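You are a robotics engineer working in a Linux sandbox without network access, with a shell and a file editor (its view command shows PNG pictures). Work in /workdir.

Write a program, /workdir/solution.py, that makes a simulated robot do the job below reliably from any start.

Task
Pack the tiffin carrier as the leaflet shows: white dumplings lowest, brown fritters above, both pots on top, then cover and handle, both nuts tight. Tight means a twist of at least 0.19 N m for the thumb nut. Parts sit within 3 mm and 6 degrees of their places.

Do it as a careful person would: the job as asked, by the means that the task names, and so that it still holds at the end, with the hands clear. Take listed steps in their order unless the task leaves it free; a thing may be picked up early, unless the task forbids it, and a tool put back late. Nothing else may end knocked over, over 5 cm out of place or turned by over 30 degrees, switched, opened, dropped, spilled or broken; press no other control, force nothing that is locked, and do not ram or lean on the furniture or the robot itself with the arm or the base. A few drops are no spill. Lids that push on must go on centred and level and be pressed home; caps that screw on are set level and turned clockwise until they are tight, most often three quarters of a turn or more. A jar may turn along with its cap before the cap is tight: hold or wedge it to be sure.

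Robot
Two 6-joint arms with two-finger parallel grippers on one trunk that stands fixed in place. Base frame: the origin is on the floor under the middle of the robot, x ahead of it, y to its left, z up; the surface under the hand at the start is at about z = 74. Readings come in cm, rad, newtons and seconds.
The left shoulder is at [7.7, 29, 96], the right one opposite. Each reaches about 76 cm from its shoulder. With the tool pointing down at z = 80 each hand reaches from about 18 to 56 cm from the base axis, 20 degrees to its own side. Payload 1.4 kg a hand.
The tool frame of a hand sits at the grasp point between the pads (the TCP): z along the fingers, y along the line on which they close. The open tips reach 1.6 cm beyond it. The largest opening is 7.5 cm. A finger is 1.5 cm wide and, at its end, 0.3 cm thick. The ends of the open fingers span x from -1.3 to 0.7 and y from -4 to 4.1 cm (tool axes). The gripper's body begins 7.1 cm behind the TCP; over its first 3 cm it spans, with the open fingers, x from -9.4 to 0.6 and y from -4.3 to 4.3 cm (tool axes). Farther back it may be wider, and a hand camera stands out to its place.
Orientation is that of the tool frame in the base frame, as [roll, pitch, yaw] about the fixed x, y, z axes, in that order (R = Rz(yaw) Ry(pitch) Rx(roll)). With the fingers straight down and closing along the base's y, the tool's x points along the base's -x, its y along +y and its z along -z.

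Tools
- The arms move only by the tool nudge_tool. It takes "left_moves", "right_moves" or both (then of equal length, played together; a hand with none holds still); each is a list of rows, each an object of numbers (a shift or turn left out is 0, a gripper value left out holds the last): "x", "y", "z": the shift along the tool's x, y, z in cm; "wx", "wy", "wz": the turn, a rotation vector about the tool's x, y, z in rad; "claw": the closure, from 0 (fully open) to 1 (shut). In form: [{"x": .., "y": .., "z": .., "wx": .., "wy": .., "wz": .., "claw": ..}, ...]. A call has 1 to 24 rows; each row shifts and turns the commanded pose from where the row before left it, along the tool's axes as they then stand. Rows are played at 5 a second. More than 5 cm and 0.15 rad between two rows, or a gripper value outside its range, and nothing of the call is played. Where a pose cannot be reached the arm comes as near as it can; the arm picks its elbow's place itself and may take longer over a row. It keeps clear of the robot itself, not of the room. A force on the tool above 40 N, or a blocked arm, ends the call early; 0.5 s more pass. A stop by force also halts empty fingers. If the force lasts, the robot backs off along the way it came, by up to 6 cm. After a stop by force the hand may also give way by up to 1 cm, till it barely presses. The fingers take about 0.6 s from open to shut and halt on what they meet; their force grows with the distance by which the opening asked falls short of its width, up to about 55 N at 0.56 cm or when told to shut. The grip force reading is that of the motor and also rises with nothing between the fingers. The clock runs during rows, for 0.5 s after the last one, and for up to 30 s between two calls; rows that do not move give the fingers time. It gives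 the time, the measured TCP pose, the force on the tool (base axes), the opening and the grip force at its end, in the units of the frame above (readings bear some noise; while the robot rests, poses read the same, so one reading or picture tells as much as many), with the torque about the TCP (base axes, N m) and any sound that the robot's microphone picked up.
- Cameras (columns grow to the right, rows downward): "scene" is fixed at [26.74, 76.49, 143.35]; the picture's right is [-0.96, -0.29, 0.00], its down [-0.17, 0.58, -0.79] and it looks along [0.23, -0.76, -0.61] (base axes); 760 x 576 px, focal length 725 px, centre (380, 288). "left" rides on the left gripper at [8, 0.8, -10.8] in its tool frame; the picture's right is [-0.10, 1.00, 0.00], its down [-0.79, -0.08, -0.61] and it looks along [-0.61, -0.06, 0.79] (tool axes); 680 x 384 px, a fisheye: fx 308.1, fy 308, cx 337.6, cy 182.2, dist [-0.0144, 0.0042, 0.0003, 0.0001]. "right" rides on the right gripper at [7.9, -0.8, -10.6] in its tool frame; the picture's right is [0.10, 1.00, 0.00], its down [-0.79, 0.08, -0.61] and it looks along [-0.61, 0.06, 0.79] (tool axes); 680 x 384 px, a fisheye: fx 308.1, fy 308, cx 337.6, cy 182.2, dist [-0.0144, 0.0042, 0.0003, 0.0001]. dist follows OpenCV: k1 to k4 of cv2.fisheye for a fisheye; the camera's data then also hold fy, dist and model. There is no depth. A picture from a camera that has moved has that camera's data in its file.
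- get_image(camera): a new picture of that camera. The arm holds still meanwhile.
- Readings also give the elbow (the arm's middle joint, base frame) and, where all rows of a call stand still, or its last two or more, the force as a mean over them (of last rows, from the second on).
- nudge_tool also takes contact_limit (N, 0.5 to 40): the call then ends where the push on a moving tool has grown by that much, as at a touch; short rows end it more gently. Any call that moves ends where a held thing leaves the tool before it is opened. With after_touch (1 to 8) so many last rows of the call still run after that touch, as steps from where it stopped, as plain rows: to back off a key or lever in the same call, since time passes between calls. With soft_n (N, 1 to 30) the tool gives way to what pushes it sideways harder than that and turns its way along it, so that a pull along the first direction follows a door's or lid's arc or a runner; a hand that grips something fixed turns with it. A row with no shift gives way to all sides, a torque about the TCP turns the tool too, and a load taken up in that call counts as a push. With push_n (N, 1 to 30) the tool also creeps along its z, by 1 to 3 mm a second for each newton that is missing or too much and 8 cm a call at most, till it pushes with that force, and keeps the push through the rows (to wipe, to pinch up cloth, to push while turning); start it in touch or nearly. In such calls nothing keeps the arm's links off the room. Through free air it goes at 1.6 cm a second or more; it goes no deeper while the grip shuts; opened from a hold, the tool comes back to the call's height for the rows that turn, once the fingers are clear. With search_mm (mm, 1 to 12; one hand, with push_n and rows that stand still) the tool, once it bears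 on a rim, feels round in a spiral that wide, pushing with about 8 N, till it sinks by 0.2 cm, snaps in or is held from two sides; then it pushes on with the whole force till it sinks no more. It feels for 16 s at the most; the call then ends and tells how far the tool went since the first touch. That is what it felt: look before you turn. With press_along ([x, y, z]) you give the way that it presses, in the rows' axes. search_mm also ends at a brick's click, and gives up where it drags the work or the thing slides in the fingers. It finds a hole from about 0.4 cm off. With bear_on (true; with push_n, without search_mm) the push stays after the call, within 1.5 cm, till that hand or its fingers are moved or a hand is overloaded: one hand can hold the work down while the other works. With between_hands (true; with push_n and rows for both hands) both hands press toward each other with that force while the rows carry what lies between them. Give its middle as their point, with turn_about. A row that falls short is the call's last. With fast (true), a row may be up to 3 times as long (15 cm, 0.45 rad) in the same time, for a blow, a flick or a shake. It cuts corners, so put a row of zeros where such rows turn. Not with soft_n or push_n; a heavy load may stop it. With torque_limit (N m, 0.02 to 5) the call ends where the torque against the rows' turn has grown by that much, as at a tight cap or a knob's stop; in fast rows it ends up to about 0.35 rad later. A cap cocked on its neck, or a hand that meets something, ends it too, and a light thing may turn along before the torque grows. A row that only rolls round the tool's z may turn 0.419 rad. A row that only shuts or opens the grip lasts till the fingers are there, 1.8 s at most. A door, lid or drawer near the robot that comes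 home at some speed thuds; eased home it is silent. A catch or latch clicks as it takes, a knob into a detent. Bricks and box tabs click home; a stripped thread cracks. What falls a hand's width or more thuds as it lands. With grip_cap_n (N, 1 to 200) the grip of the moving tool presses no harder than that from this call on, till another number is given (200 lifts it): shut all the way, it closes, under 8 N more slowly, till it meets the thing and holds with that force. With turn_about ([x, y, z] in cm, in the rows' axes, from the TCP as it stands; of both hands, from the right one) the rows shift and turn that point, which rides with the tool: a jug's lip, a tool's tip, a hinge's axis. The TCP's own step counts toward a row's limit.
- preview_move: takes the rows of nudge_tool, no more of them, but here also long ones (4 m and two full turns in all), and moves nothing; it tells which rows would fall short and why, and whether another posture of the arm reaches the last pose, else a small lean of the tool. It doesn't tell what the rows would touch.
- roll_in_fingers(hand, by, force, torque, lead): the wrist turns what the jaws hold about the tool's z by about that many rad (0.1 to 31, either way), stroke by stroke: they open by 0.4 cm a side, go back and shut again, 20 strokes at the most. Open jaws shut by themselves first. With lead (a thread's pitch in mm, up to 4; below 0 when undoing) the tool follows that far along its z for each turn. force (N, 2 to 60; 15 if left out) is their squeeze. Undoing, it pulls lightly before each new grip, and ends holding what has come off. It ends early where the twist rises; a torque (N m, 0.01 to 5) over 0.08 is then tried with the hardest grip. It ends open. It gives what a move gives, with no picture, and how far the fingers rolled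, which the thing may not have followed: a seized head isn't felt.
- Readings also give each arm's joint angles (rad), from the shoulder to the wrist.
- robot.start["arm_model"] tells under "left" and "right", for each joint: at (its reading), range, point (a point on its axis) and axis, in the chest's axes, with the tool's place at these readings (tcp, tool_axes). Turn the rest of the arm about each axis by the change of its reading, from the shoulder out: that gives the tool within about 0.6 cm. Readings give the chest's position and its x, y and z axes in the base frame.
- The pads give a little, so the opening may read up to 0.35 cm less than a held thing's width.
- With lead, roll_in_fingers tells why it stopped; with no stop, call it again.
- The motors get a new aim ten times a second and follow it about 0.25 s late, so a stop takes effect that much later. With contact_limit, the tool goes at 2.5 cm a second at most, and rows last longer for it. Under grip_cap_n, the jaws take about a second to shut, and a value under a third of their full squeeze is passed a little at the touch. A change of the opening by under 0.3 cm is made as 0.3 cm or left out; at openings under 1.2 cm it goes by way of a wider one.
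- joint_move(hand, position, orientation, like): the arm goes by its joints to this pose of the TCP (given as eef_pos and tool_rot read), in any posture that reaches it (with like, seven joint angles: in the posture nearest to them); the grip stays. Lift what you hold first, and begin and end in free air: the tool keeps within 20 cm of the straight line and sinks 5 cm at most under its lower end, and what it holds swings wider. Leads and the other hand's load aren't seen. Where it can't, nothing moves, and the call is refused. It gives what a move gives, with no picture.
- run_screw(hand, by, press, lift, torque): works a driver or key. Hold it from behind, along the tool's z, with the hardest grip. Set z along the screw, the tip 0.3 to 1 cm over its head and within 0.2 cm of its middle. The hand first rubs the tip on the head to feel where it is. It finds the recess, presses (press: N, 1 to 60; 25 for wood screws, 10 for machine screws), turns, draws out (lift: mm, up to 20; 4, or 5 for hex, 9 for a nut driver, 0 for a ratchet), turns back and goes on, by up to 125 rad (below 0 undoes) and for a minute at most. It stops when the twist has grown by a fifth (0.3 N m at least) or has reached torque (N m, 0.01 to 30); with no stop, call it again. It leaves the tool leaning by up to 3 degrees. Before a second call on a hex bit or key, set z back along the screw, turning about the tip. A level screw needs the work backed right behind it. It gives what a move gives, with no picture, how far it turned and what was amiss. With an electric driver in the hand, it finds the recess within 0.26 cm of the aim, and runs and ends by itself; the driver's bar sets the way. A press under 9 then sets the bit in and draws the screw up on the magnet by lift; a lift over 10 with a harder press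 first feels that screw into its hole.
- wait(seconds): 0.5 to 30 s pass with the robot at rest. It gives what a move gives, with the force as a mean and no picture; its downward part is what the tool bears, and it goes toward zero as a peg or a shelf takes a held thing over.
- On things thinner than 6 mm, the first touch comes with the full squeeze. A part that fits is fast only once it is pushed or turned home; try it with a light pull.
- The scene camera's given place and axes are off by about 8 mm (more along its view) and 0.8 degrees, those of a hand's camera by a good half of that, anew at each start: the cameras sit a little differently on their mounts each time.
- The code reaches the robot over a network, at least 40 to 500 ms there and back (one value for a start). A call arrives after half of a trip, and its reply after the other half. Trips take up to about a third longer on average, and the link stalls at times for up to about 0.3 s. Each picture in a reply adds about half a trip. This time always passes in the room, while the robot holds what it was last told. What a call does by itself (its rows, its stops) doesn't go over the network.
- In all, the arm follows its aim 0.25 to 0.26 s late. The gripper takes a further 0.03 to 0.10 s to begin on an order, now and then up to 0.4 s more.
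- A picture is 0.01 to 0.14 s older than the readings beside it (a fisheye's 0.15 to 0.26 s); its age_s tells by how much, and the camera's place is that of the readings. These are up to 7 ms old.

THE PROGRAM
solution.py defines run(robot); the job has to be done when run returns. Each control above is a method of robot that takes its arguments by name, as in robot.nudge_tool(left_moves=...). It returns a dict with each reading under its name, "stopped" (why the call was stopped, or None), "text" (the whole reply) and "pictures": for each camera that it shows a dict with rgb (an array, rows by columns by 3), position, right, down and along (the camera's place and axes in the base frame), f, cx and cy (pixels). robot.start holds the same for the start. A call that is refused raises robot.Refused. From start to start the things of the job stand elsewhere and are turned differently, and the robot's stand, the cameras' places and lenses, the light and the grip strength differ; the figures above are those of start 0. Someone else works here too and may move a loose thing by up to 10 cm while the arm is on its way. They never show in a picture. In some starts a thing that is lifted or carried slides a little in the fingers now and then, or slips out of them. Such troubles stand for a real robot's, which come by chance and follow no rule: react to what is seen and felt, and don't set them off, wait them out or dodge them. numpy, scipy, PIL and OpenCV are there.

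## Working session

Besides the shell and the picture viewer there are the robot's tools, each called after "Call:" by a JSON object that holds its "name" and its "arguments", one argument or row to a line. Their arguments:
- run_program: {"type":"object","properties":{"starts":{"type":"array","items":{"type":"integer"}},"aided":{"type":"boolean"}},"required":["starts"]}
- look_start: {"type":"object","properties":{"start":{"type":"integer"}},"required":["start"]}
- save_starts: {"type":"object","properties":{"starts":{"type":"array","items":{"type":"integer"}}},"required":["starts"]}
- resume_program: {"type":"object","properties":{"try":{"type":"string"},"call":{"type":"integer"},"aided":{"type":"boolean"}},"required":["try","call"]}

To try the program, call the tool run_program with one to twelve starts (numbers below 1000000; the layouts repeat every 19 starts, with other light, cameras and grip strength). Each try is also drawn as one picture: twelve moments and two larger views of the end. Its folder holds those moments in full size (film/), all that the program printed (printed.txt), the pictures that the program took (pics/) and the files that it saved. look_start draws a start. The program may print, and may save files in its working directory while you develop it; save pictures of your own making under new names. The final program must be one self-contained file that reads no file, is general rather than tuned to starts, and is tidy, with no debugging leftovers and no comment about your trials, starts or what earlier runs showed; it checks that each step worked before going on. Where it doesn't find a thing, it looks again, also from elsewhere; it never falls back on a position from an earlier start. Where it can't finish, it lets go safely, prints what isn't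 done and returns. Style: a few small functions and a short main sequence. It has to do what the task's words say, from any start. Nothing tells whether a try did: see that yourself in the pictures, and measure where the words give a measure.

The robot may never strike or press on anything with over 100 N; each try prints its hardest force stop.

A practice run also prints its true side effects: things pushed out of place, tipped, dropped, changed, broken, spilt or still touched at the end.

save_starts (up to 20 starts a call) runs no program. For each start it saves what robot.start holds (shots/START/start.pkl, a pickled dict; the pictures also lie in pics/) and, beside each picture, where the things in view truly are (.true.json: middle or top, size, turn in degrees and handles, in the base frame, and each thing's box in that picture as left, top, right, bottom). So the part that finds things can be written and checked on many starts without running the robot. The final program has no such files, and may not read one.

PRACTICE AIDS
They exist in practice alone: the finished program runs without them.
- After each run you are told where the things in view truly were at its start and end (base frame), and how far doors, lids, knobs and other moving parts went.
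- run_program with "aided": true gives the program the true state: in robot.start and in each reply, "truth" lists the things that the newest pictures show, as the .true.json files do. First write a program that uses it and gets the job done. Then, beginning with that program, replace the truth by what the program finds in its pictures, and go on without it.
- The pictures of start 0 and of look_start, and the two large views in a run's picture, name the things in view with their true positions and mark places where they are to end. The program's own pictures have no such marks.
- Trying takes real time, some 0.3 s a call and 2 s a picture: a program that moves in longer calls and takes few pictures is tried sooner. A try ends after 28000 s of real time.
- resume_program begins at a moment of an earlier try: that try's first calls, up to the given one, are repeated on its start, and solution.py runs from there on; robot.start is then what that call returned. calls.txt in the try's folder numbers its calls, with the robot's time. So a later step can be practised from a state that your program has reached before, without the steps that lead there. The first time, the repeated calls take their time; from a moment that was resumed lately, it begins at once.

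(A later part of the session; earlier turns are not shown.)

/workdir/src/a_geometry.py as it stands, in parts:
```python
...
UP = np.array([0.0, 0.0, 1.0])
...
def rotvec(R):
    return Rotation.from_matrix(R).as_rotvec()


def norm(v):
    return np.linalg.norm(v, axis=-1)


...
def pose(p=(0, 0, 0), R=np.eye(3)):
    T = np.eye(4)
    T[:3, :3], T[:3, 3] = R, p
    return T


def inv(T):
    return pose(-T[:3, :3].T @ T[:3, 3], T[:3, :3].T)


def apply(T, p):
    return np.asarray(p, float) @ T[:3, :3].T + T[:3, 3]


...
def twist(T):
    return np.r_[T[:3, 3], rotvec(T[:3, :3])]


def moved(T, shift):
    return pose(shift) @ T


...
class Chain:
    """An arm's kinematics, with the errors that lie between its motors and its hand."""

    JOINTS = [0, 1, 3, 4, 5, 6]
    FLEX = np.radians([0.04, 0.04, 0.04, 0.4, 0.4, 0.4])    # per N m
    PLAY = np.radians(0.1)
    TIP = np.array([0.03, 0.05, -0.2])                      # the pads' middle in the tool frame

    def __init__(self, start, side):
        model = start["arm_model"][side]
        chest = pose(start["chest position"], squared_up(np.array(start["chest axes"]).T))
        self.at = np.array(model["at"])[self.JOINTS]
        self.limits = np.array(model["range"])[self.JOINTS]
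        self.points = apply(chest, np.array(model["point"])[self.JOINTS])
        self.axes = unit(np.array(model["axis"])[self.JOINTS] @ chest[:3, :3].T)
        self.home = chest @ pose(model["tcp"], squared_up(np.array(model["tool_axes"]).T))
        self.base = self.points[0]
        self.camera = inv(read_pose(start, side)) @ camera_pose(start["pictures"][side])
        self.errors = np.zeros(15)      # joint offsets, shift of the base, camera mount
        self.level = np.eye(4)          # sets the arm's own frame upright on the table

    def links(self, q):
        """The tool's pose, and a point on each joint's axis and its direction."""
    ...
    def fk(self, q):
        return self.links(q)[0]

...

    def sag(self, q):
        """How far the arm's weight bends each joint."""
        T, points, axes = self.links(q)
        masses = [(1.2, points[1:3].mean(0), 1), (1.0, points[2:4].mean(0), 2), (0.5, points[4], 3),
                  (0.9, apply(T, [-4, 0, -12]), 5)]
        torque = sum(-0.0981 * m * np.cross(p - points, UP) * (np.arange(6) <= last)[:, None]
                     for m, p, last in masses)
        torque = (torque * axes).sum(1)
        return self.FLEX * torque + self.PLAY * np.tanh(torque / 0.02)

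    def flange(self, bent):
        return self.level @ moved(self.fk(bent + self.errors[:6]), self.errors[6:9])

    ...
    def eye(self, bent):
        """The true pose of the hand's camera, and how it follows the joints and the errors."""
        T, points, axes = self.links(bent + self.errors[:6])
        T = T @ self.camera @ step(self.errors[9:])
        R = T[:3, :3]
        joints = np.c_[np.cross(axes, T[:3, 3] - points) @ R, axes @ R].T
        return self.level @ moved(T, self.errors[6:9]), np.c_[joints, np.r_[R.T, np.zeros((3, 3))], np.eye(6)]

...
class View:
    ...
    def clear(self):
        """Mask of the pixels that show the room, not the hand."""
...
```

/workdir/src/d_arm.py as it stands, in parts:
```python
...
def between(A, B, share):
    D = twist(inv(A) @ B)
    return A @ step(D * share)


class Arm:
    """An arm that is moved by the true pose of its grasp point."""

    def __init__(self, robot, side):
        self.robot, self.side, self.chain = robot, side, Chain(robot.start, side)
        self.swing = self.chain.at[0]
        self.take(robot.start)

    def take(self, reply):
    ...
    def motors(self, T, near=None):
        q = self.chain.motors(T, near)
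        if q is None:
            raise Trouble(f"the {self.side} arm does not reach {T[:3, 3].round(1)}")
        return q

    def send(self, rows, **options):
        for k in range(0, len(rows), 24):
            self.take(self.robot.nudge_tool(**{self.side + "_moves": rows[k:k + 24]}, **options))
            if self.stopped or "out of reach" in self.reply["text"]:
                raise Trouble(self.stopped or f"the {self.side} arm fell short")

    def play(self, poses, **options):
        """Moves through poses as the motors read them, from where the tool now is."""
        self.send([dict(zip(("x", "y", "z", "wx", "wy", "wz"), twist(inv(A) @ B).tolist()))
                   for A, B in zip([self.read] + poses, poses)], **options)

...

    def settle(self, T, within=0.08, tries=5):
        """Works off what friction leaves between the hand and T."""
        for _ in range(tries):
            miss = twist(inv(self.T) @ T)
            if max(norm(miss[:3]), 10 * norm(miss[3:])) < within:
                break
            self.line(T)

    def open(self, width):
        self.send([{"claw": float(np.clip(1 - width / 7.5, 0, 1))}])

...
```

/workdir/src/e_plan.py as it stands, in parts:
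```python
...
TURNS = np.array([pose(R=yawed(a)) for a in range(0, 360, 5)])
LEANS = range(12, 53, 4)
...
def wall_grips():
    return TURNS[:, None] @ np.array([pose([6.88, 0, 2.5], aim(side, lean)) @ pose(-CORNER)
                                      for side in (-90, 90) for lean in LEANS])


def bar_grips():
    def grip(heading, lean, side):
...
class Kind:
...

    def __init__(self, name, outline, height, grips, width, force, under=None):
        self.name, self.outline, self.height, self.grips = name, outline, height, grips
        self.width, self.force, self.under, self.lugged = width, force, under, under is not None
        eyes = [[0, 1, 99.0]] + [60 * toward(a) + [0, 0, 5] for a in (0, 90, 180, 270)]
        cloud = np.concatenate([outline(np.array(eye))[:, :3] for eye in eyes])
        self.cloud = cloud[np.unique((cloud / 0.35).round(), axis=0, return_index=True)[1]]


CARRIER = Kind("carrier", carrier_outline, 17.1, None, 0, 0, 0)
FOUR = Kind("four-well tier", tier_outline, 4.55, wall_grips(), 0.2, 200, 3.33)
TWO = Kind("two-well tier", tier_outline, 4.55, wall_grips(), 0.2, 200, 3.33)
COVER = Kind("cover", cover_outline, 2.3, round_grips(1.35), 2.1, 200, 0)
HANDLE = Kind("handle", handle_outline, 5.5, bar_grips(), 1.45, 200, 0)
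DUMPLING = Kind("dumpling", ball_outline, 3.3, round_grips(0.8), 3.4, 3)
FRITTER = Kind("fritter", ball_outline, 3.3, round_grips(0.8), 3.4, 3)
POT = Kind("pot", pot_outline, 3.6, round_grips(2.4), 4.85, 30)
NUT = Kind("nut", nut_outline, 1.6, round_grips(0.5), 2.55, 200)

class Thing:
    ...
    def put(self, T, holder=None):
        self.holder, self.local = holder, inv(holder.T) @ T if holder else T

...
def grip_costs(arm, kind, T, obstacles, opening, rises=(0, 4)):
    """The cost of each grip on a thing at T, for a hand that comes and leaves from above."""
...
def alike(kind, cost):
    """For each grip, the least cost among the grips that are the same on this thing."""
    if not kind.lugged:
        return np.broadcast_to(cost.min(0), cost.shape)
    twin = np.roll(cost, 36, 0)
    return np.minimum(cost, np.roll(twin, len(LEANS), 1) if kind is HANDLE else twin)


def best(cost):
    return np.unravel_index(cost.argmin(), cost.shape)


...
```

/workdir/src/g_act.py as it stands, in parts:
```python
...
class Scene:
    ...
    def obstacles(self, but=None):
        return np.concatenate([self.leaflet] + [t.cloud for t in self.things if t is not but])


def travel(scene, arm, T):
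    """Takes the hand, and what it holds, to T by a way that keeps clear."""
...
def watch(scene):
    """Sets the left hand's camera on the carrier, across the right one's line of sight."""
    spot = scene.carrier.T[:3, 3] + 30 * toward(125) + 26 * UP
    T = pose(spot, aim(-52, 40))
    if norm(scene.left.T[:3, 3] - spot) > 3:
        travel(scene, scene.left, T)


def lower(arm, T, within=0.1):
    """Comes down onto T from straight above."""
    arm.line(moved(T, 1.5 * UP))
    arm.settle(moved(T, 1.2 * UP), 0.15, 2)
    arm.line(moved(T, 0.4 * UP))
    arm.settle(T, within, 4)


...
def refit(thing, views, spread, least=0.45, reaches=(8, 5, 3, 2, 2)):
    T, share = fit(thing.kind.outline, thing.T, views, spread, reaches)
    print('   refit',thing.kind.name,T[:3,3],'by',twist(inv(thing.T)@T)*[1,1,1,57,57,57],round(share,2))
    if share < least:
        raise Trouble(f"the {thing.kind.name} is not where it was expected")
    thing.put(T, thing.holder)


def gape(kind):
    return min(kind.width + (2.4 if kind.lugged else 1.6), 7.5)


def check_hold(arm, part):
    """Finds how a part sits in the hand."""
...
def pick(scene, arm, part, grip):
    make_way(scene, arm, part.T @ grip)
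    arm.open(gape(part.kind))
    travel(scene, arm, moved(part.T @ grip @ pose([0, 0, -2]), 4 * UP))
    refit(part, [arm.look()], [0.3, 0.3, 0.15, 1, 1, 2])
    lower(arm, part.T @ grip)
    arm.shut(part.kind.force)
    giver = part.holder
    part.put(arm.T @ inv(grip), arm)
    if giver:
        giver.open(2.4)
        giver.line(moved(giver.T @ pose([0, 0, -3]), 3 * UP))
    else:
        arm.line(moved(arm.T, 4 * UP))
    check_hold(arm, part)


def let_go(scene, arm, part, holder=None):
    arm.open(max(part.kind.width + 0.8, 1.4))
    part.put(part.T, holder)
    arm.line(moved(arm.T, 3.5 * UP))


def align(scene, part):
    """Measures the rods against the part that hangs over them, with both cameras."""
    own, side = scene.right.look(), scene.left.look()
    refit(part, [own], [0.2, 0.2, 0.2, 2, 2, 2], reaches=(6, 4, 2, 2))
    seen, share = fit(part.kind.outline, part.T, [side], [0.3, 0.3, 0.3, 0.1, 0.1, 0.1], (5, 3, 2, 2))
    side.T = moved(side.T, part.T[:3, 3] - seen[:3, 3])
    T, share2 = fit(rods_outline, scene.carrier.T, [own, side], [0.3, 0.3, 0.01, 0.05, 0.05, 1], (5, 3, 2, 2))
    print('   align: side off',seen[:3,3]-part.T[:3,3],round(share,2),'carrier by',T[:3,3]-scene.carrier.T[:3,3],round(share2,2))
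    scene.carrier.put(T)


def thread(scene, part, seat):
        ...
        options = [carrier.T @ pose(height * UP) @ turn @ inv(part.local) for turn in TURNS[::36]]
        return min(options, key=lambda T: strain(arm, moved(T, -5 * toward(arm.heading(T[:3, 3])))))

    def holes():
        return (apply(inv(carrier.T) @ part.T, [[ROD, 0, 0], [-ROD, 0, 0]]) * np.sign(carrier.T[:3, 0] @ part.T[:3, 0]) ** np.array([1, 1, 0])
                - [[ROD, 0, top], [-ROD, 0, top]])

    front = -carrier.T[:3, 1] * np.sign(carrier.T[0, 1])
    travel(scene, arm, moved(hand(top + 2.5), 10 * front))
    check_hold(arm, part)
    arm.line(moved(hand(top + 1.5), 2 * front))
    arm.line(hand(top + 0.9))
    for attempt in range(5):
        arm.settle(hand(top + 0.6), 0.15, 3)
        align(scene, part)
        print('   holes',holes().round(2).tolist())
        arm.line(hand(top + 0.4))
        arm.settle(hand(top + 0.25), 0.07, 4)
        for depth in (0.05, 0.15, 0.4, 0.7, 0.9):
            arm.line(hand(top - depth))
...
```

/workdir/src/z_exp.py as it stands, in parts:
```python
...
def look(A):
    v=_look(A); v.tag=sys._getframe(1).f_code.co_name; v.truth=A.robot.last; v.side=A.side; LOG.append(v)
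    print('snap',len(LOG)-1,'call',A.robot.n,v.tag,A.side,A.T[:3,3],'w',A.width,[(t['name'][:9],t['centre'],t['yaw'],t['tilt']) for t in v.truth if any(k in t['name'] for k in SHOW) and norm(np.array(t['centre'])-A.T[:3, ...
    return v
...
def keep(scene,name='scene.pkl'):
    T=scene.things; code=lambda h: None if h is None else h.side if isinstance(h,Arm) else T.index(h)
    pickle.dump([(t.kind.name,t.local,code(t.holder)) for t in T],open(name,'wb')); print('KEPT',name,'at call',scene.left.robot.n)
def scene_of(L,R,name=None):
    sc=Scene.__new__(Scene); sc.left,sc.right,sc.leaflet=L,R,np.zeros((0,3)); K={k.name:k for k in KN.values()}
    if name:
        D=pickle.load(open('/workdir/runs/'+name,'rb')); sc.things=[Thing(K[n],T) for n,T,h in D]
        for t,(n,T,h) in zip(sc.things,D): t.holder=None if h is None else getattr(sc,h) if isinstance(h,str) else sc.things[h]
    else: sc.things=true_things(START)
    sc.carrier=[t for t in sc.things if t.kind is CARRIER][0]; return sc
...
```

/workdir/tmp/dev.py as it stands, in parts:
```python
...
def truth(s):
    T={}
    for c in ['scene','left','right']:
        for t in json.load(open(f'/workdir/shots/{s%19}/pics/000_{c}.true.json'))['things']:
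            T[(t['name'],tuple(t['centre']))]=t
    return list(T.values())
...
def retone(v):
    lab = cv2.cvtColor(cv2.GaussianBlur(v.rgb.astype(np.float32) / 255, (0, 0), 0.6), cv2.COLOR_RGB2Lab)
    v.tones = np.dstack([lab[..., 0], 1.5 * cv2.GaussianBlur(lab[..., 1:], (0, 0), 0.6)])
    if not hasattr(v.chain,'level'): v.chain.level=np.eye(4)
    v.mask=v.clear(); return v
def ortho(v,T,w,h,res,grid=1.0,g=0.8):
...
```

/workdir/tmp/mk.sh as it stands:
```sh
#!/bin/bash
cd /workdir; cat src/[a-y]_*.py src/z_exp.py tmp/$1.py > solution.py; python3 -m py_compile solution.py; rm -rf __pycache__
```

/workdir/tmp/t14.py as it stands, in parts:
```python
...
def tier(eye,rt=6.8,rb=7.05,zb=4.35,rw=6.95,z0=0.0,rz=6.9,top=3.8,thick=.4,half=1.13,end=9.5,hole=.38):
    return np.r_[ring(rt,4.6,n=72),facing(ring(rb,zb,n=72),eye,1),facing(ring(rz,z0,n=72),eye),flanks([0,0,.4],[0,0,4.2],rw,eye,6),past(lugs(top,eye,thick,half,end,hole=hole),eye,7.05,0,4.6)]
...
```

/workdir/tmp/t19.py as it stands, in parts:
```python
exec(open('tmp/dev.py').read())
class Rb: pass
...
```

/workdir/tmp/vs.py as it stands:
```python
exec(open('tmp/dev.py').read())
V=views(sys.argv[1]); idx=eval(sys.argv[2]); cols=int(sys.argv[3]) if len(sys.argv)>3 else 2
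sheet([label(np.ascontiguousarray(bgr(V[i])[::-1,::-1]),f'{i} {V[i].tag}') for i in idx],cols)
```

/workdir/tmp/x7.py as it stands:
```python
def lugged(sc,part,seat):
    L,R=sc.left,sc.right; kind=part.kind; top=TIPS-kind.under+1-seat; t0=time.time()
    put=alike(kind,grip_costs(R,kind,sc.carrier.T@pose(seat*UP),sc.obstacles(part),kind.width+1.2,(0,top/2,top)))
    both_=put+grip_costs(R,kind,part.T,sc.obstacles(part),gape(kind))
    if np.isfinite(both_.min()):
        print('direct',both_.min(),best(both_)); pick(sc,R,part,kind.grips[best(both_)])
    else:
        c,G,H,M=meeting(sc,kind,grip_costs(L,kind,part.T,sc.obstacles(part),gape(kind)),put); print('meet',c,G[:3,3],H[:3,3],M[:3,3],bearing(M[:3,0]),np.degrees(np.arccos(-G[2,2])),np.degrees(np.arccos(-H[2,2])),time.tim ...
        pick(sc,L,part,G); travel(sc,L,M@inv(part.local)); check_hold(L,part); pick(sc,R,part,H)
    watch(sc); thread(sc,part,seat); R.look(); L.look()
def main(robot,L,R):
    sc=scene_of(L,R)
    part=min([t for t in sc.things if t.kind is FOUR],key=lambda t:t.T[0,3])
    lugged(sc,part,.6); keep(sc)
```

```bash
cd /workdir && python3 - <<'E'
s=open('src/a_geometry.py').read()
s=s.replace("""    PLAY = np.radians(0.1)
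""","""    PLAY = np.radians(0.1)
    STIFFNESS = np.array([80, 80, 80, 10, 10, 10.0])        # of the motors, N m per rad
    MASSES = [(1.2, 1), (1.0, 2), (0.5, 3), (0.9, 5)]       # kg, and the last joint that bears each
""")
s=s.replace("""        self.level = np.eye(4)          # sets the arm's own frame upright on the table
""","""        self.level = np.eye(4)          # sets the arm's own frame upright on the table
        self.load = 0.0, np.zeros(3)    # mass and place in the tool frame
""")
a=s.index("    def sag(self, q):"); b=s.index("    def flange")
s=s[:a]+'''    def torques(self, q):
        """The torque on each joint from the arm's own weight, and that from its load."""
        T, points, axes = self.links(q)

        def of(mass, p, last):
            return -0.0981 * mass * (np.cross(p - points, UP) * axes).sum(1) * (np.arange(6) <= last)

        places = points[1:3].mean(0), points[2:4].mean(0), points[4], apply(T, [-4, 0, -12])
        return (sum(of(mass, p, last) for (mass, last), p in zip(self.MASSES, places)),
                of(self.load[0], apply(T, self.load[1]), 5))

    def sag(self, q):
        """How far each joint bends beyond its motor."""
        torque = sum(self.torques(q))
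        return self.FLEX * torque + self.PLAY * np.tanh(torque / 0.02)

    def command(self, q):
        """The pose to ask for, so that the motors come to these angles under the load."""
        return self.fk(q - self.torques(q)[1] / self.STIFFNESS if self.load[0] else q)

'''+s[b:]
open('src/a_geometry.py','w').write(s)

s=open('src/d_arm.py').read()
a=s.index("    def play(self"); b=s.index("    def settle")
s=s[:a]+'''    def play(self, poses):
        self.send(rows_through(poses))

    def sweep(self, stops, pace):
        """Poses on the way through motor angles, eased in and out."""
        stops = np.array([self.q] + stops)
        ends = [self.chain.fk(q) for q in stops]
        way = np.cumsum([0] + [norm(twist(inv(A) @ B) * [1, 1, 1, 25, 25, 25]) + 1e-6 for A, B in zip(ends, ends[1:])])
        for n in range(int(way[-1] / pace) + 1, 999):
            shares = np.linspace(0, 1, n + 1)
            shares = way[-1] * (0.5 * shares + 0.25 * (1 - np.cos(np.pi * shares)))
            poses = [self.chain.command(q) for q in np.array([np.interp(shares, way, q) for q in stops.T]).T]
            steps = np.array([twist(inv(A) @ B) for A, B in zip(poses, poses[1:])])
            if norm(steps[:, :3]).max() < pace and norm(steps[:, 3:]).max() < 0.14:
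                return poses

    def go(self, *stops, pace=4.5):
        self.play(self.sweep([self.motors(T) for T in stops], pace))

    def line(self, *stops, pace=1.5):
        """Moves through poses in straight lines."""
        ends = [self.chain.command(self.motors(T, self.q)) for T in (self.T, *stops)]
        poses = ends[:1]
        for A, B in zip(ends, ends[1:]):
            way = twist(inv(A) @ B)
            n = int(max(norm(way[:3]) / pace, norm(way[3:]) / 0.1)) + 1
            poses += [between(A, B, k / n) for k in range(1, n + 1)]
        self.play(poses)

    def weigh(self, mass, place=np.zeros(3)):
        """The rows with which the arm takes up a load, or gives it off, where it is."""
        before = self.chain.command(self.q)
        self.chain.load = mass, place
        return rows_through([between(before, self.chain.command(self.q), k / 4) for k in range(5)])

'''+s[b:]
s=s.replace('''class Arm:''','''def rows_through(poses):
    return [dict(zip(("x", "y", "z", "wx", "wy", "wz"), twist(inv(A) @ B).tolist())) for A, B in zip(poses, poses[1:])]


class Arm:''')
open('src/d_arm.py','w').write(s)

s=open('src/e_plan.py').read()
s=s.replace("""for side in (-90, 90) for lean in LEANS])


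def bar""","""for side in (-90, 90) for lean in range(24, 45, 4)])


def bar""")
s=s.replace("def __init__(self, name, outline, height, grips, width, force, under=None):\n        self.name, self.outline, self.height, self.grips = name, outline, height, grips",
"def __init__(self, name, outline, height, mass, grips, width, force, under=None):\n        self.name, self.outline, self.height, self.mass, self.grips = name, outline, height, mass, grips")
for a,b in [("17.1, None","17.1, 0, None"),("4.55, wall","4.55, 0.2, wall"),("2.3, round","2.3, 0.1, round"),("5.5, bar","5.5, 0.08, bar"),("3.3, round","3.3, 0.02, round"),("3.6, round","3.6, 0.05, round"),("1.6, round","1.6, 0.02, round")]: s=s.replace(a,b)
open('src/e_plan.py','w').write(s)

s=open('src/g_act.py').read()
a=s.index("    giver = part.holder"); b=s.index("def align")
s=s[:a]+'''    giver = part.holder
    part.put(arm.T @ inv(grip), arm)
    rows = {arm.side + "_moves": arm.weigh(part.kind.mass, part.local[:3, 3])}
    if giver:
        rows[giver.side + "_moves"] = giver.weigh(0)
    reply = arm.robot.nudge_tool(**rows)
    arm.take(reply)
    if giver:
        giver.take(reply)
        giver.open(2.4)
        giver.line(moved(giver.T @ pose([0, 0, -3]), 3 * UP))
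    else:
        arm.line(moved(arm.T, 4 * UP))
    check_hold(arm, part)


def let_go(scene, arm, part, holder=None):
    arm.send(arm.weigh(0))
    arm.open(max(part.kind.width + 0.8, 1.4))
    part.put(part.T, holder)
    arm.line(moved(arm.T, 3.5 * UP))


'''+s[b:]
open('src/g_act.py','w').write(s)
s=open('tmp/dev.py').read()
s=s.replace("    v.mask=v.clear(); return v","    if not hasattr(v.chain,'load'): v.chain.load=0,np.zeros(3)\n    v.mask=v.clear(); return v")
open('tmp/dev.py','w').write(s)
E
tmp/mk.sh x7
```

```text
(no output)
```

Call:
{"name": "run_program", "arguments": {
  "starts": [0],
  "aided": true
}}

```text
start 0: the program ran to its end; ended at 21 s after 16 calls; force stops 0; side effects: carrier tier is still touched; picture: runs/013_start0/film.png
truly, at the start (base frame, cm): tiffin carrier middle [65.3, -10.2, 82.5], turned -83.0 degrees; four-well tier middle [70.2, 28.3, 77.4], turned -128.0 degrees; rice dumpling middle [50.7, 2.0, 76.4], turned 171.0 degrees; rice dumpling middle [48.7, -6.4, 76.4], turned -90.0 degrees; rice dumpling middle [51.7, -13.1, 76.4], turned 3.0 degrees; rice dumpling middle [48.7, -19.2, 76.4], turned -90.0 degrees; four-well tier middle [46.2, 24.5, 77.5], turned -86.0 degrees; unniyappam fritter middle [39.7, 1.5, 76.4], turned 55.0 degrees; unniyappam fritter middle [42.3, -6.4, 76.4], turned -90.0 degrees; unniyappam fritter middle [42.3, -12.8, 76.4], turned -90.0 degrees; unniyappam fritter middle [39.7, -18.2, 76.4], turned 85.0 degrees; two-well tier middle [67.1, -50.5, 77.5], turned -131.0 degrees; chutney pot middle [68.8, 9.4, 77.0], turned -74.0 degrees; chutney pot middle [58.3, 5.4, 76.5], turned -28.0 degrees; carrier cover middle [42.8, -45.3, 76.4], turned 105.0 degrees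; carrying handle middle [60.1, -30.3, 78.0], turned 0.0 degrees
truly, at the end (base frame, cm): tiffin carrier middle [65.3, -10.2, 82.5], turned -83.0 degrees; four-well tier middle [70.2, 28.3, 77.4], turned -128.0 degrees; rice dumpling middle [50.7, 2.0, 76.4], turned 171.0 degrees; rice dumpling middle [51.7, -13.1, 76.4], turned 3.0 degrees; rice dumpling middle [48.7, -19.2, 76.4], turned -90.0 degrees; four-well tier middle [45.9, 24.3, 81.2], turned -90.0 degrees; unniyappam fritter middle [39.7, 1.5, 76.4], turned 55.0 degrees; unniyappam fritter middle [42.3, -6.4, 76.4], turned -90.0 degrees; unniyappam fritter middle [42.3, -12.8, 76.4], turned -90.0 degrees; unniyappam fritter middle [39.7, -18.2, 76.4], turned 85.0 degrees; two-well tier middle [67.1, -50.5, 77.5], turned -131.0 degrees; chutney pot middle [68.8, 9.4, 77.0], turned -74.0 degrees; chutney pot middle [58.3, 5.4, 76.5], turned -28.0 degrees; carrier cover middle [42.8, -45.3, 76.4], turned 105.0 degrees; carrying handle middle [60.1, -30.3, 78.0], turned 0.0 degrees; thumb nut middle [47.9, 10.3, 76.0], turned 4.0 degrees
```

```bash
cd /workdir && cat runs/013_start0/out.txt | cut -c1-230; cat runs/013_start0/trace.txt | sed 's/ F .* w / w /' | cut -c1-260
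```

```text
direct 1.7662644772970375 (np.int64(49), np.int64(5))
snap 0 call 4 pick right [39.07 24.78 84.79] w 2.62 [('four-well', [46.2, 24.5, 77.5], -86.0, 0)]
   refit four-well tier [46.38 24.49 75.05] by [ 0.02  0.17 -0.15  0.27 -0.23  0.3 ] 0.9
   width 0.38
snap 1 call 15 check_hold right [39.58 26.45 82.37] w 0.38 [('four-well', [45.9, 24.3, 81.1], -90.0, 0)]
   refit four-well tier [46.04 24.4  78.79] by [ 0.23 -0.24  0.48  0.33  0.21 -3.36] 0.93
    16 left hand out of reach, approached as far as the arm can: row 9 (row 9: the arm would meet the other arm; short by 2.0 cm and 0.07 rad)
Traceback (most recent call last):
  File "solution.py", line 1021, in run
    try: main(*setup(robot,START))
         ~~~~^^^^^^^^^^^^^^^^^^^^^
  File "solution.py", line 1039, in main
    lugged(sc,part,.6); keep(sc)
    ~~~~~~^^^^^^^^^^^^
  File "solution.py", line 1035, in lugged
    watch(sc); thread(sc,part,seat); R.look(); L.look()
    ~~~~~^^^^
  File "solution.py", line 841, in watch
    travel(scene, scene.left, T)
    ~~~~~~^^^^^^^^^^^^^^^^^^^^^^
  File "solution.py", line 821, in travel
    return arm.go(*stops, T, pace=3 if load else 4.5)
           ~~~~~~^^^^^^^^^^^^^^^^^^^^^^^^^^^^^^^^^^^^
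  File "solution.py", line 587, in go
    self.play(self.sweep([self.motors(T) for T in stops], pace))
    ~~~~~~~~~^^^^^^^^^^^^^^^^^^^^^^^^^^^^^^^^^^^^^^^^^^^^^^^^^^^
  File "solution.py", line 571, in play
    self.send(rows_through(poses))
    ~~~~~~~~~^^^^^^^^^^^^^^^^^^^^^
  File "solution.py", line 568, in send
    raise Trouble(self.stopped or f"the {self.side} arm fell short")
<run_path>.Trouble: the left arm fell short
1 go l 10 [24.01 43.6  99.9 ] lag [-0.13  0.06  0.09] [0.2 0.3 0.1] w 7.49 0.0
2 pick r 1 [ 35.08 -18.36  95.91] lag [ 0.01 -0.01  0.  ] [-0.   0.  -0.1] w 2.62 0.0
3 go r 15 [38.07 26.08 86.35] lag [ 0.06 -0.21  0.08] [-0.3  0.1 -0.4] w 2.62 0.1
5 line r 3 [38.85 27.68 82.29] lag [ 0.29 -0.19  0.18] [ 0.  -0.1 -0.5] w 2.62 0.0
6 line r 1 [38.63 27.72 81.94] lag [ 0.3  -0.12  0.24] [ 0.1 -0.2 -0.3] w 2.62 0.1
7 line r 1 [38.58 27.77 81.4 ] lag [0.26 0.   0.57] [ 0.4 -0.2 -0.3] w 2.62 0.0
8 line r 1 [38.53 27.61 80.59] lag [ 0.18 -0.04  0.48] [ 0.3 -0.1 -0.2] w 2.62 0.1
9 line r 1 [38.59 27.61 80.46] lag [ 0.13 -0.08  0.26] [ 0.1 -0.1 -0.2] w 2.62 0.0
10 line r 1 [38.63 27.71 80.56] lag [ 0.12 -0.01  0.15] [ 0.1 -0.1 -0.2] w 2.62 0.0
11 line r 1 [38.61 27.67 80.51] lag [ 0.1   0.01 -0.02] [ 0.1 -0.2 -0.2] w 2.62 0.0
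12 pick r 1 [38.6  27.59 80.31] lag [ 0.09 -0.07 -0.22] [-0.  -0.2 -0.4] w 0.38 55.2
13 main r 4 [38.72 27.81 80.56] lag [-0.5  -0.74 -1.93] [-2.4  2.  -0.2] w 0.38 55.2
14 line r 3 [38.77 27.73 84.07] lag [-0.46 -0.72 -2.43] [-2.5  2.2 -0.3] w 0.38 55.1
16 go l 16 [ 41.52  31.53 102.73] lag [-6.58 17.55  2.63] [ 3.6 12.1 37.5] w 7.49 0.0
```

```bash
cd /workdir && python3 - <<'E'
s=open('src/g_act.py').read()
s=s.replace("""    travel(scene, arm, moved(hand(top + 2.5), 10 * front))
    check_hold(arm, part)
""","""    travel(scene, arm, moved(hand(top + 2.5), 10 * front))
    watch(scene)
    check_hold(arm, part)
""")
s+='''

def nest(scene, part, tier, well):
    """Sets a ball or a pot into a well of the topmost tier."""
    arm, kind = scene.right, part.kind
    if kind is not POT:
        cost, drop = nest_costs(scene, part, tier.T @ pose(well))
        grip = kind.grips[best(cost)]
        part.local = pose(apply(part.local, 1.65 * UP), grip[:3, :3].T) @ pose(-1.65 * UP)
    else:
        cost, drop = nest_costs(scene, part, tier.T @ pose(well))
        lean = abs(kind.grips[0, :, 2, 2] - part.local[2, 2]).argmin()
        grip = kind.grips[cost[:, lean].argmin(), lean]
    turn = min(TURNS, key=lambda turn: norm(rotvec(turn[:3, :3].T @ grip[:3, :3] @ part.local[:3, :3])))
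    print('   nest',best(cost),cost.min(),drop)

    def hand(height):
        return tier.T @ pose(well + height * UP) @ turn @ inv(part.local)

    travel(scene, arm, hand(6))
    refit(tier, [arm.look()], [0.3, 0.3, 0.2, 0.7, 0.7, 2], 0.35)
    lower(arm, hand(drop))
    arm.look()
    let_go(scene, arm, part, tier)
    arm.line(moved(arm.T, 3 * UP))
    arm.look()


def nest_costs(scene, part, T):
    for drop in (0.05, 0.4, 0.8, 1.2):
        cost = grip_costs(scene.right, part.kind, moved(T, drop * UP), scene.obstacles(part), part.kind.width + 0.6, (0, 3, 6))
        if cost.min() < 3:
            break
    return cost, drop
'''
open('src/g_act.py','w').write(s)
s=open('tmp/x7.py').read()
s=s.replace("watch(sc); thread","thread")
s=s[:s.index('def main')]+'''
def loose(sc,part,tier,well):
    L,R=sc.left,sc.right; kind=part.kind; t0=time.time()
    get=grip_costs(R,kind,part.T,sc.obstacles(part),gape(kind))
    if kind is POT: get=get+alike(kind,nest_costs(sc,part,tier.T@pose(well))[0])
    print('loose',kind.name,part.T[:3,3],get.min(),best(get),time.time()-t0)
    pick(sc,R,part,kind.grips[best(get)]); nest(sc,part,tier,well)
def balls(sc,kind,tier):
    wells=sorted([np.array([x,y,.3]) for x in(-2.47,2.47) for y in(-2.47,2.47)],key=lambda w:-norm(apply(tier.T,w)-sc.right.chain.base))
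    for w in wells:
        loose(sc,min([t for t in sc.things if t.kind is kind and not t.holder],key=lambda t:t.T[0,3]),tier,w)
def free(sc,kind): return min([t for t in sc.things if t.kind is kind and not t.holder],key=lambda t:t.T[0,3])
'''
open('tmp/lib.py','w').write(s)
open('tmp/x8.py','w').write('''
def main(robot,L,R):
    sc=scene_of(L,R)
    part=free(sc,FOUR)
    lugged(sc,part,.6); keep(sc,'s1.pkl')
    balls(sc,DUMPLING,part); keep(sc,'s2.pkl')
''')
E
sed -i 's#src/z_exp.py tmp#src/z_exp.py tmp/lib.py tmp#' tmp/mk.sh; tmp/mk.sh x8; python3 - <<'E'
exec(open('/workdir/tmp/dev.py').read())
for t in truth(0): print(t['name'],t['size'])
E
```

```text
tiffin carrier [19.2, 14.2, 17.1]
four-well tier [19.0, 14.0, 4.6]
rice dumpling [3.5, 3.5, 3.3]
rice dumpling [3.5, 3.5, 3.3]
rice dumpling [3.5, 3.5, 3.3]
rice dumpling [3.5, 3.5, 3.3]
four-well tier [19.0, 14.0, 4.6]
unniyappam fritter [3.5, 3.5, 3.3]
unniyappam fritter [3.5, 3.5, 3.3]
unniyappam fritter [3.5, 3.5, 3.3]
unniyappam fritter [3.5, 3.5, 3.3]
two-well tier [19.0, 14.0, 4.6]
chutney pot [4.9, 4.9, 3.6]
chutney pot [4.9, 4.9, 3.6]
carrier cover [19.0, 14.0, 2.4]
carrying handle [19.0, 3.2, 5.6]
```

Call:
{"name": "run_program", "arguments": {
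  "starts": [0],
  "aided": true
}}

```text
start 0: the program ran to its end; ended at 132 s after 117 calls; force stops 0; side effects: carrier dumpling is still touched; picture: runs/014_start0/film.png
truly, at the start (base frame, cm): tiffin carrier middle [65.3, -10.2, 82.5], turned -83.0 degrees; four-well tier middle [70.2, 28.3, 77.4], turned -128.0 degrees; rice dumpling middle [50.7, 2.0, 76.4], turned 171.0 degrees; rice dumpling middle [48.7, -6.4, 76.4], turned -90.0 degrees; rice dumpling middle [51.7, -13.1, 76.4], turned 3.0 degrees; rice dumpling middle [48.7, -19.2, 76.4], turned -90.0 degrees; four-well tier middle [46.2, 24.5, 77.5], turned -86.0 degrees; unniyappam fritter middle [39.7, 1.5, 76.4], turned 55.0 degrees; unniyappam fritter middle [42.3, -6.4, 76.4], turned -90.0 degrees; unniyappam fritter middle [42.3, -12.8, 76.4], turned -90.0 degrees; unniyappam fritter middle [39.7, -18.2, 76.4], turned 85.0 degrees; two-well tier middle [67.1, -50.5, 77.5], turned -131.0 degrees; chutney pot middle [68.8, 9.4, 77.0], turned -74.0 degrees; chutney pot middle [58.3, 5.4, 76.5], turned -28.0 degrees; carrier cover middle [42.8, -45.3, 76.4], turned 105.0 degrees; carrying handle middle [60.1, -30.3, 78.0], turned 0.0 degrees
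truly, at the end (base frame, cm): tiffin carrier middle [65.4, -10.1, 82.5], turned -81.0 degrees; four-well tier middle [70.2, 28.3, 77.4], turned -128.0 degrees; rice dumpling middle [50.7, 1.9, 79.8], turned 171.0 degrees; rice dumpling middle [67.8, -7.2, 77.0], turned -81.0 degrees; rice dumpling middle [51.7, -13.1, 76.4], turned 3.0 degrees; rice dumpling middle [68.1, -11.7, 77.0], turned -115.0 degrees; four-well tier middle [65.3, -10.1, 77.1], turned -81.0 degrees; unniyappam fritter middle [39.7, 1.5, 76.4], turned 55.0 degrees; unniyappam fritter middle [42.3, -6.4, 76.4], turned -90.0 degrees; unniyappam fritter middle [42.3, -12.8, 76.4], turned -90.0 degrees; unniyappam fritter middle [39.7, -18.2, 76.4], turned 85.0 degrees; two-well tier middle [67.1, -50.5, 77.5], turned -131.0 degrees; chutney pot middle [68.8, 9.4, 77.0], turned -74.0 degrees; chutney pot middle [58.3, 5.4, 76.5], turned -28.0 degrees; carrier cover middle [42.8, -45.3, 76.4], turned 105.0 degrees; carrying handle middle [60.1, -30.3, 78.0], turned 0.0 degrees
```

```bash
cd /workdir && cat runs/014_start0/out.txt | cut -c1-250
```

```text
direct 1.7662644772970375 (np.int64(49), np.int64(5))
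snap 0 call 4 pick right [39.04 24.87 85.03] w 2.62 [('four-well', [46.2, 24.5, 77.5], -86.0, 0)]
   refit four-well tier [46.37 24.51 75.06] by [ 0.01  0.17 -0.14  0.24 -0.2   0.54] 0.88
   width 0.42
snap 1 call 16 check_hold right [39.56 26.4  82.33] w 0.42 [('four-well', [46.0, 24.3, 81.1], -89.0, 0)]
   refit four-well tier [46.03 24.38 78.69] by [ 0.25 -0.25  0.4   0.19 -0.14 -2.94] 0.89
   width 0.42
snap 2 call 19 check_hold right [48.79 -9.8  94.52] w 0.42 [('four-well', [55.4, -11.2, 93.1], -84.0, 0)]
   refit four-well tier [ 55.38 -11.21  90.81] by [ 0.   -0.   -0.   -0.07  0.01 -0.19] 0.92
snap 3 call 24 align right [58.75 -8.79 92.1 ] w 0.42 [('tiffin ca', [65.3, -10.2, 82.5], -83.0, 0), ('four-well', [65.3, -10.1, 90.8], -84.0, 0)]
snap 4 call 25 align left [ 48.33  14.87 100.01] w 7.49 []
   refit four-well tier [ 65.37 -10.2   88.42] by [ 0.01  0.   -0.01 -0.   -0.02  0.04] 0.89
   align: side off [ 0.15  0.17 -0.01] 0.61 carrier by [ 0.02 -0.04  0.  ] 0.61
   holes [[-0.04, 0.07, 0.7], [-0.04, 0.04, 0.7]]
   holes [[-0.03, -0.0, 0.06], [-0.03, -0.02, 0.05]]
   holes [[-0.01, 0.01, -0.44], [-0.01, -0.02, -0.45]]
   holes [[0.05, 0.02, -0.4], [0.05, 0.04, -0.41]]
   holes [[0.03, 0.03, -0.69], [0.03, 0.02, -0.69]]
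   holes [[0.03, -0.0, -0.64], [0.03, -0.02, -0.64]]
snap 5 call 32 align right [58.7  -8.86 90.75] w 0.42 [('tiffin ca', [65.3, -10.2, 82.5], -83.0, 0), ('four-well', [65.2, -10.2, 89.4], -84.0, 0)]
snap 6 call 33 align left [ 48.33  14.87 100.01] w 7.49 []
   refit four-well tier [ 65.33 -10.27  87.08] by [-0.    0.01 -0.    0.03 -0.01 -0.03] 0.88
   align: side off [ 0.16  0.24 -0.01] 0.56 carrier by [-0.02 -0.05 -0.  ] 0.53
   holes after [[-0.02, 0.05, -0.64], [-0.02, 0.01, -0.65]]
   holes [[-0.0, 0.1, -2.81], [-0.0, 0.08, -2.82]]
   holes [[0.01, 0.06, -4.27], [0.01, 0.05, -4.28]]
   holes [[0.0, 0.09, -6.66], [0.0, 0.07, -6.66]]
   holes [[-0.07, 0.01, -8.82], [-0.07, -0.02, -8.77]]
   holes [[-0.05, 0.02, -10.71], [-0.05, 0.01, -10.66]]
   holes [[-0.02, 0.03, -12.65], [-0.02, 0.04, -12.62]]
snap 7 call 44 lugged right [58.14 -9.07 80.16] w 1.41 [('tiffin ca', [65.3, -10.2, 82.5], -83.0, 0), ('rice dump', [48.7, -6.4, 76.4], -90.0, 0), ('rice dump', [51.7, -13.1, 76.4], 3.0, 0), ('four-well', [65.1, -10.2, 77.1], -83.0, 0)]
snap 8 call 45 lugged left [ 48.33  14.87 100.01] w 7.49 []
KEPT s1.pkl at call 45
loose dumpling [48.7  -6.4  74.75] 0.17534814311394364 (np.int64(23), np.int64(2)) 0.16042828559875488
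snap 9 call 48 pick right [48.15 -6.87 83.36] w 4.99 [('rice dump', [50.7, 2.0, 76.4], 171.0, 0), ('rice dump', [48.7, -6.4, 76.4], -90.0, 0), ('rice dump', [51.7, -13.1, 76.4], 3.0, 0), ('unniyappa', [42.3, -6.4, 76.4], -90.0, 0), ('unniyappa', [42.
   refit dumpling [48.52 -6.35 75.03] by [-0.05 -0.18  0.28  0.06 -0.02  0.  ] 0.62
   width 3.07
snap 10 call 59 check_hold right [48.45 -6.51 81.04] w 3.07 [('rice dump', [50.7, 2.0, 76.4], 171.0, 0), ('rice dump', [48.6, -6.5, 80.0], -90.0, 1), ('rice dump', [51.7, -13.1, 76.4], 3.0, 0), ('unniyappa', [39.7, 1.5, 76.4], 55.0, 0), ('unniyappa',
   refit dumpling [48.43 -6.48 78.55] by [-0.03  0.01  0.02 -0.11 -0.51  0.  ] 0.6
   nest (np.int64(23), np.int64(9)) 0.6790777599521363 0.05
snap 11 call 61 nest right [67.15 -7.51 84.44] w 3.07 [('tiffin ca', [65.3, -10.2, 82.5], -83.0, 0), ('rice dump', [67.8, -7.1, 83.9], -81.0, 29), ('four-well', [65.1, -10.2, 77.1], -83.0, 0)]
   refit four-well tier [ 65.18 -10.23  74.71] by [ 0.04 -0.11  0.05 -0.24  0.07  0.02] 0.95
snap 12 call 70 nest right [67.17 -7.7  77.53] w 3.07 [('tiffin ca', [65.3, -10.2, 82.5], -83.0, 0), ('rice dump', [67.7, -7.4, 77.0], -82.0, 23), ('four-well', [65.1, -10.2, 77.1], -83.0, 0)]
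snap 13 call 75 nest right [66.34 -7.92 82.2 ] w 4.16 [('tiffin ca', [65.3, -10.2, 82.5], -83.0, 0), ('rice dump', [67.8, -7.4, 77.0], -83.0, 20), ('four-well', [65.2, -10.2, 77.1], -83.0, 0)]
loose dumpling [ 48.7  -19.2   74.75] 0.15348276130292948 (np.int64(27), np.int64(1)) 0.14535212516784668
snap 14 call 78 pick right [ 48.34 -19.11  83.42] w 4.96 [('rice dump', [51.7, -13.1, 76.4], 3.0, 0), ('rice dump', [48.7, -19.2, 76.4], -90.0, 0), ('unniyappa', [42.3, -12.8, 76.4], -90.0, 0), ('unniyappa', [39.7, -18.2, 76.4], 85.0, 0)]
   refit dumpling [ 48.61 -19.27  75.04] by [ 0.07 -0.09  0.29  0.03  0.02  0.  ] 0.5
   width 3.04
snap 15 call 88 check_hold right [ 48.38 -19.17  80.61] w 3.04 [('rice dump', [51.7, -13.1, 76.4], 3.0, 0), ('rice dump', [48.5, -19.1, 79.7], -90.0, 1), ('unniyappa', [42.3, -12.8, 76.4], -90.0, 0), ('unniyappa', [39.7, -18.2, 76.4], 85.0, 0)]
   refit dumpling [ 48.31 -19.21  78.21] by [-0.07  0.05  0.1  -0.93 -1.23 -0.  ] 0.54
   nest (np.int64(18), np.int64(8)) 0.9813754416415922 0.05
snap 16 call 90 nest right [ 67.73 -12.64  84.31] w 3.04 [('tiffin ca', [65.3, -10.2, 82.5], -83.0, 0), ('rice dump', [67.8, -7.4, 77.0], -83.0, 20), ('rice dump', [68.3, -12.7, 83.6], -121.0, 27), ('four-well', [65.2, -10.2, 77.1], -83.0, 0)]
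   refit four-well tier [ 65.31 -10.    74.84] by [-0.21  0.16  0.13  0.11  0.09  0.11] 0.88
snap 17 call 99 nest right [ 67.88 -12.19  77.7 ] w 3.04 [('tiffin ca', [65.3, -10.2, 82.5], -83.0, 0), ('rice dump', [67.8, -7.4, 77.0], -83.0, 20), ('rice dump', [68.4, -12.2, 77.0], -121.0, 26), ('four-well', [65.2, -10.2, 77.1], -83.0, 0)]
snap 18 call 104 nest right [ 67.19 -12.45  82.38] w 4.22 [('tiffin ca', [65.3, -10.2, 82.5], -83.0, 0), ('rice dump', [67.8, -7.4, 77.0], -83.0, 20), ('rice dump', [68.0, -12.0, 77.0], -118.0, 35), ('four-well', [65.2, -10.2, 77.1], -83.0, 0)]
loose dumpling [50.7   2.   74.75] 0.19825935983443344 (np.int64(44), np.int64(4)) 0.08361101150512695
snap 19 call 108 pick right [50.18  1.17 83.14] w 5.02 [('rice dump', [50.7, 2.0, 76.4], 171.0, 0), ('unniyappa', [39.7, 1.5, 76.4], 55.0, 0), ('unniyappa', [42.3, -6.4, 76.4], -90.0, 0), ('chutney p', [58.3, 5.4, 76.5], -28.0, 24)]
   refit dumpling [50.5   1.82 75.08] by [ 0.17  0.2   0.33 -0.07  0.05  0.  ] 0.8
   width 2.94
Traceback (most recent call last):
  File "solution.py", line 1056, in run
    try: main(*setup(robot,START))
         ~~~~^^^^^^^^^^^^^^^^^^^^^
  File "solution.py", line 1088, in main
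    balls(sc,DUMPLING,part); keep(sc,'s2.pkl')
    ~~~~~^^^^^^^^^^^^^^^^^^
  File "solution.py", line 1081, in balls
    loose(sc,min([t for t in sc.things if t.kind is kind and not t.holder],key=lambda t:t.T[0,3]),tier,w)
    ~~~~~^^^^^^^^^^^^^^^^^^^^^^^^^^^^^^^^^^^^^^^^^^^^^^^^^^^^^^^^^^^^^^^^^^^^^^^^^^^^^^^^^^^^^^^^^^^^^^^^
  File "solution.py", line 1077, in loose
    pick(sc,R,part,kind.grips[best(get)]); nest(sc,part,tier,well)
    ~~~~^^^^^^^^^^^^^^^^^^^^^^^^^^^^^^^^^
  File "solution.py", line 895, in pick
    check_hold(arm, part)
    ~~~~~~~~~~^^^^^^^^^^^
  File "solution.py", line 870, in check_hold
    raise Trouble(f"the {part.kind.name} is not in the hand")
<run_path>.Trouble: the dumpling is not in the hand
```

View /workdir/runs/014_start0/film.png

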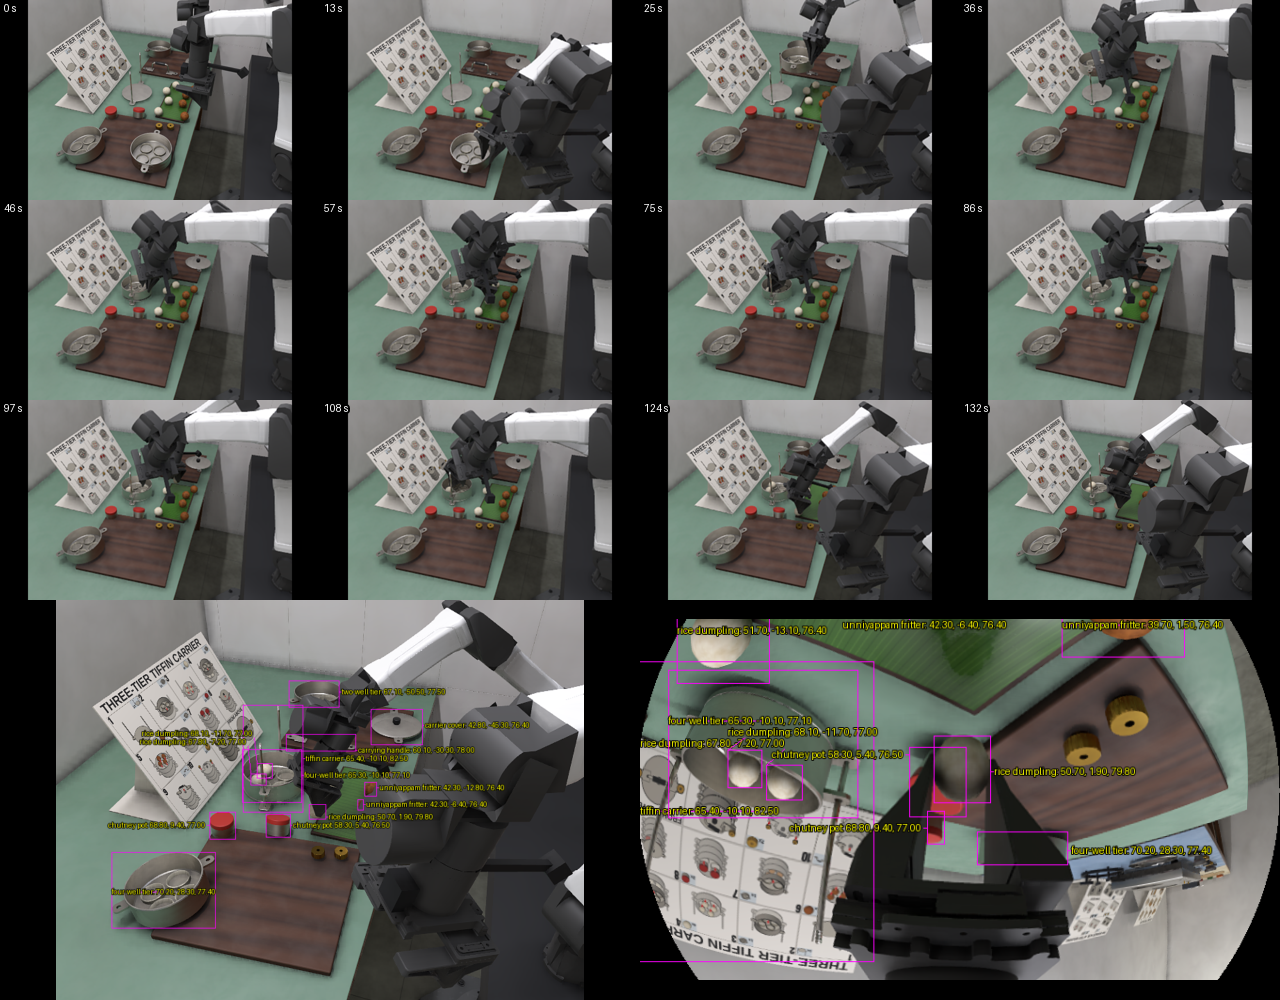

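```bash
cd /workdir && python3 tmp/vs.py runs/014_start0 "[9,10,11,12,17,18]" 2; sed -n '/^5[0-9] /p;/^6[0-9] /p;/^7[0-5] /p' runs/014_start0/trace.txt | sed 's/ F .* w / w /'
```

```text
50 line r 1 [48.27 -5.5  79.34] lag [ 0.06 -0.06  0.37] [ 0.4 -0.2  0.2] w 4.99 0.1
51 line r 1 [48.2  -5.54 78.28] lag [-0.06 -0.04  0.17] [ 0.  -0.1  0.1] w 4.99 0.1
52 line r 1 [48.22 -5.68 78.06] lag [-0.17 -0.16  0.15] [-0.4  0.2 -0.2] w 4.99 0.1
53 line r 1 [48.41 -5.61 78.02] lag [-0.16 -0.08  0.09] [-0.4  0.2 -0.3] w 4.99 0.0
54 line r 1 [48.44 -5.61 78.06] lag [-0.13  0.02  0.07] [-0.4  0.2 -0.4] w 4.99 0.1
55 line r 1 [48.43 -5.61 78.04] lag [-0.11  0.11  0.03] [-0.4  0.2 -0.5] w 4.99 0.1
56 pick r 1 [48.44 -5.72 77.92] lag [-0.1   0.   -0.09] [-0.1  0.2 -0.1] w 3.1 3.5
57 balls r 4 [48.42 -5.7  77.94] lag [-0.18 -0.01 -0.15] [-0.2  0.3 -0.1] w 3.07 2.8
58 line r 3 [48.35 -5.88 81.58] lag [-0.26 -0.17 -0.51] [-0.4  0.7 -0.1] w 3.07 2.3
60 go r 10 [67.05 -7.11 85.79] lag [-0.18 -0.12  0.31] [-0.1 -0.1 -0.4] w 3.07 2.2
62 line r 4 [66.83 -7.06 80.19] lag [-0.24  0.13  0.24] [-0.2  0.2 -0.3] w 3.07 2.5
63 line r 1 [67.04 -7.31 80.08] lag [-0.12  0.11  0.36] [-0.1  0.1 -0.3] w 3.07 2.6
64 line r 1 [66.96 -7.31 79.84] lag [-0.09  0.12  0.24] [-0.   0.1 -0.3] w 3.07 3.3
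65 line r 1 [66.94 -7.34 79.32] lag [-0.06  0.07  0.4 ] [ 0.   0.  -0.3] w 3.07 2.2
66 line r 1 [67.04 -7.32 78.99] lag [0.07 0.07 0.63] [ 0.2 -0.5 -0.4] w 3.07 2.8
67 line r 1 [67.05 -7.3  78.91] lag [0.2  0.08 0.77] [ 0.4 -0.8 -0.1] w 3.07 2.8
68 line r 1 [67.08 -7.13 78.94] lag [0.36 0.27 0.95] [ 0.5 -1.7  0.2] w 3.07 2.4
69 line r 1 [67.02 -7.16 78.86] lag [0.55 0.21 1.04] [ 0.8 -2.1  0.2] w 3.07 2.6
71 nest r 4 [66.95 -7.15 78.81] lag [0.59 0.27 1.18] [ 0.9 -2.2  0. ] w 3.07 2.7
72 let_go r 1 [66.95 -7.13 78.86] lag [0.59 0.29 1.23] [ 0.8 -1.9  0.4] w 4.16 0.1
73 line r 3 [66.12 -7.37 80.3 ] lag [-0.36  0.01 -0.83] [-0.1  0.4  0.4] w 4.16 0.0
74 line r 3 [66.24 -7.42 83.44] lag [-0.23 -0.04 -0.69] [-0.1  0.4  0.4] w 4.16 0.1
```

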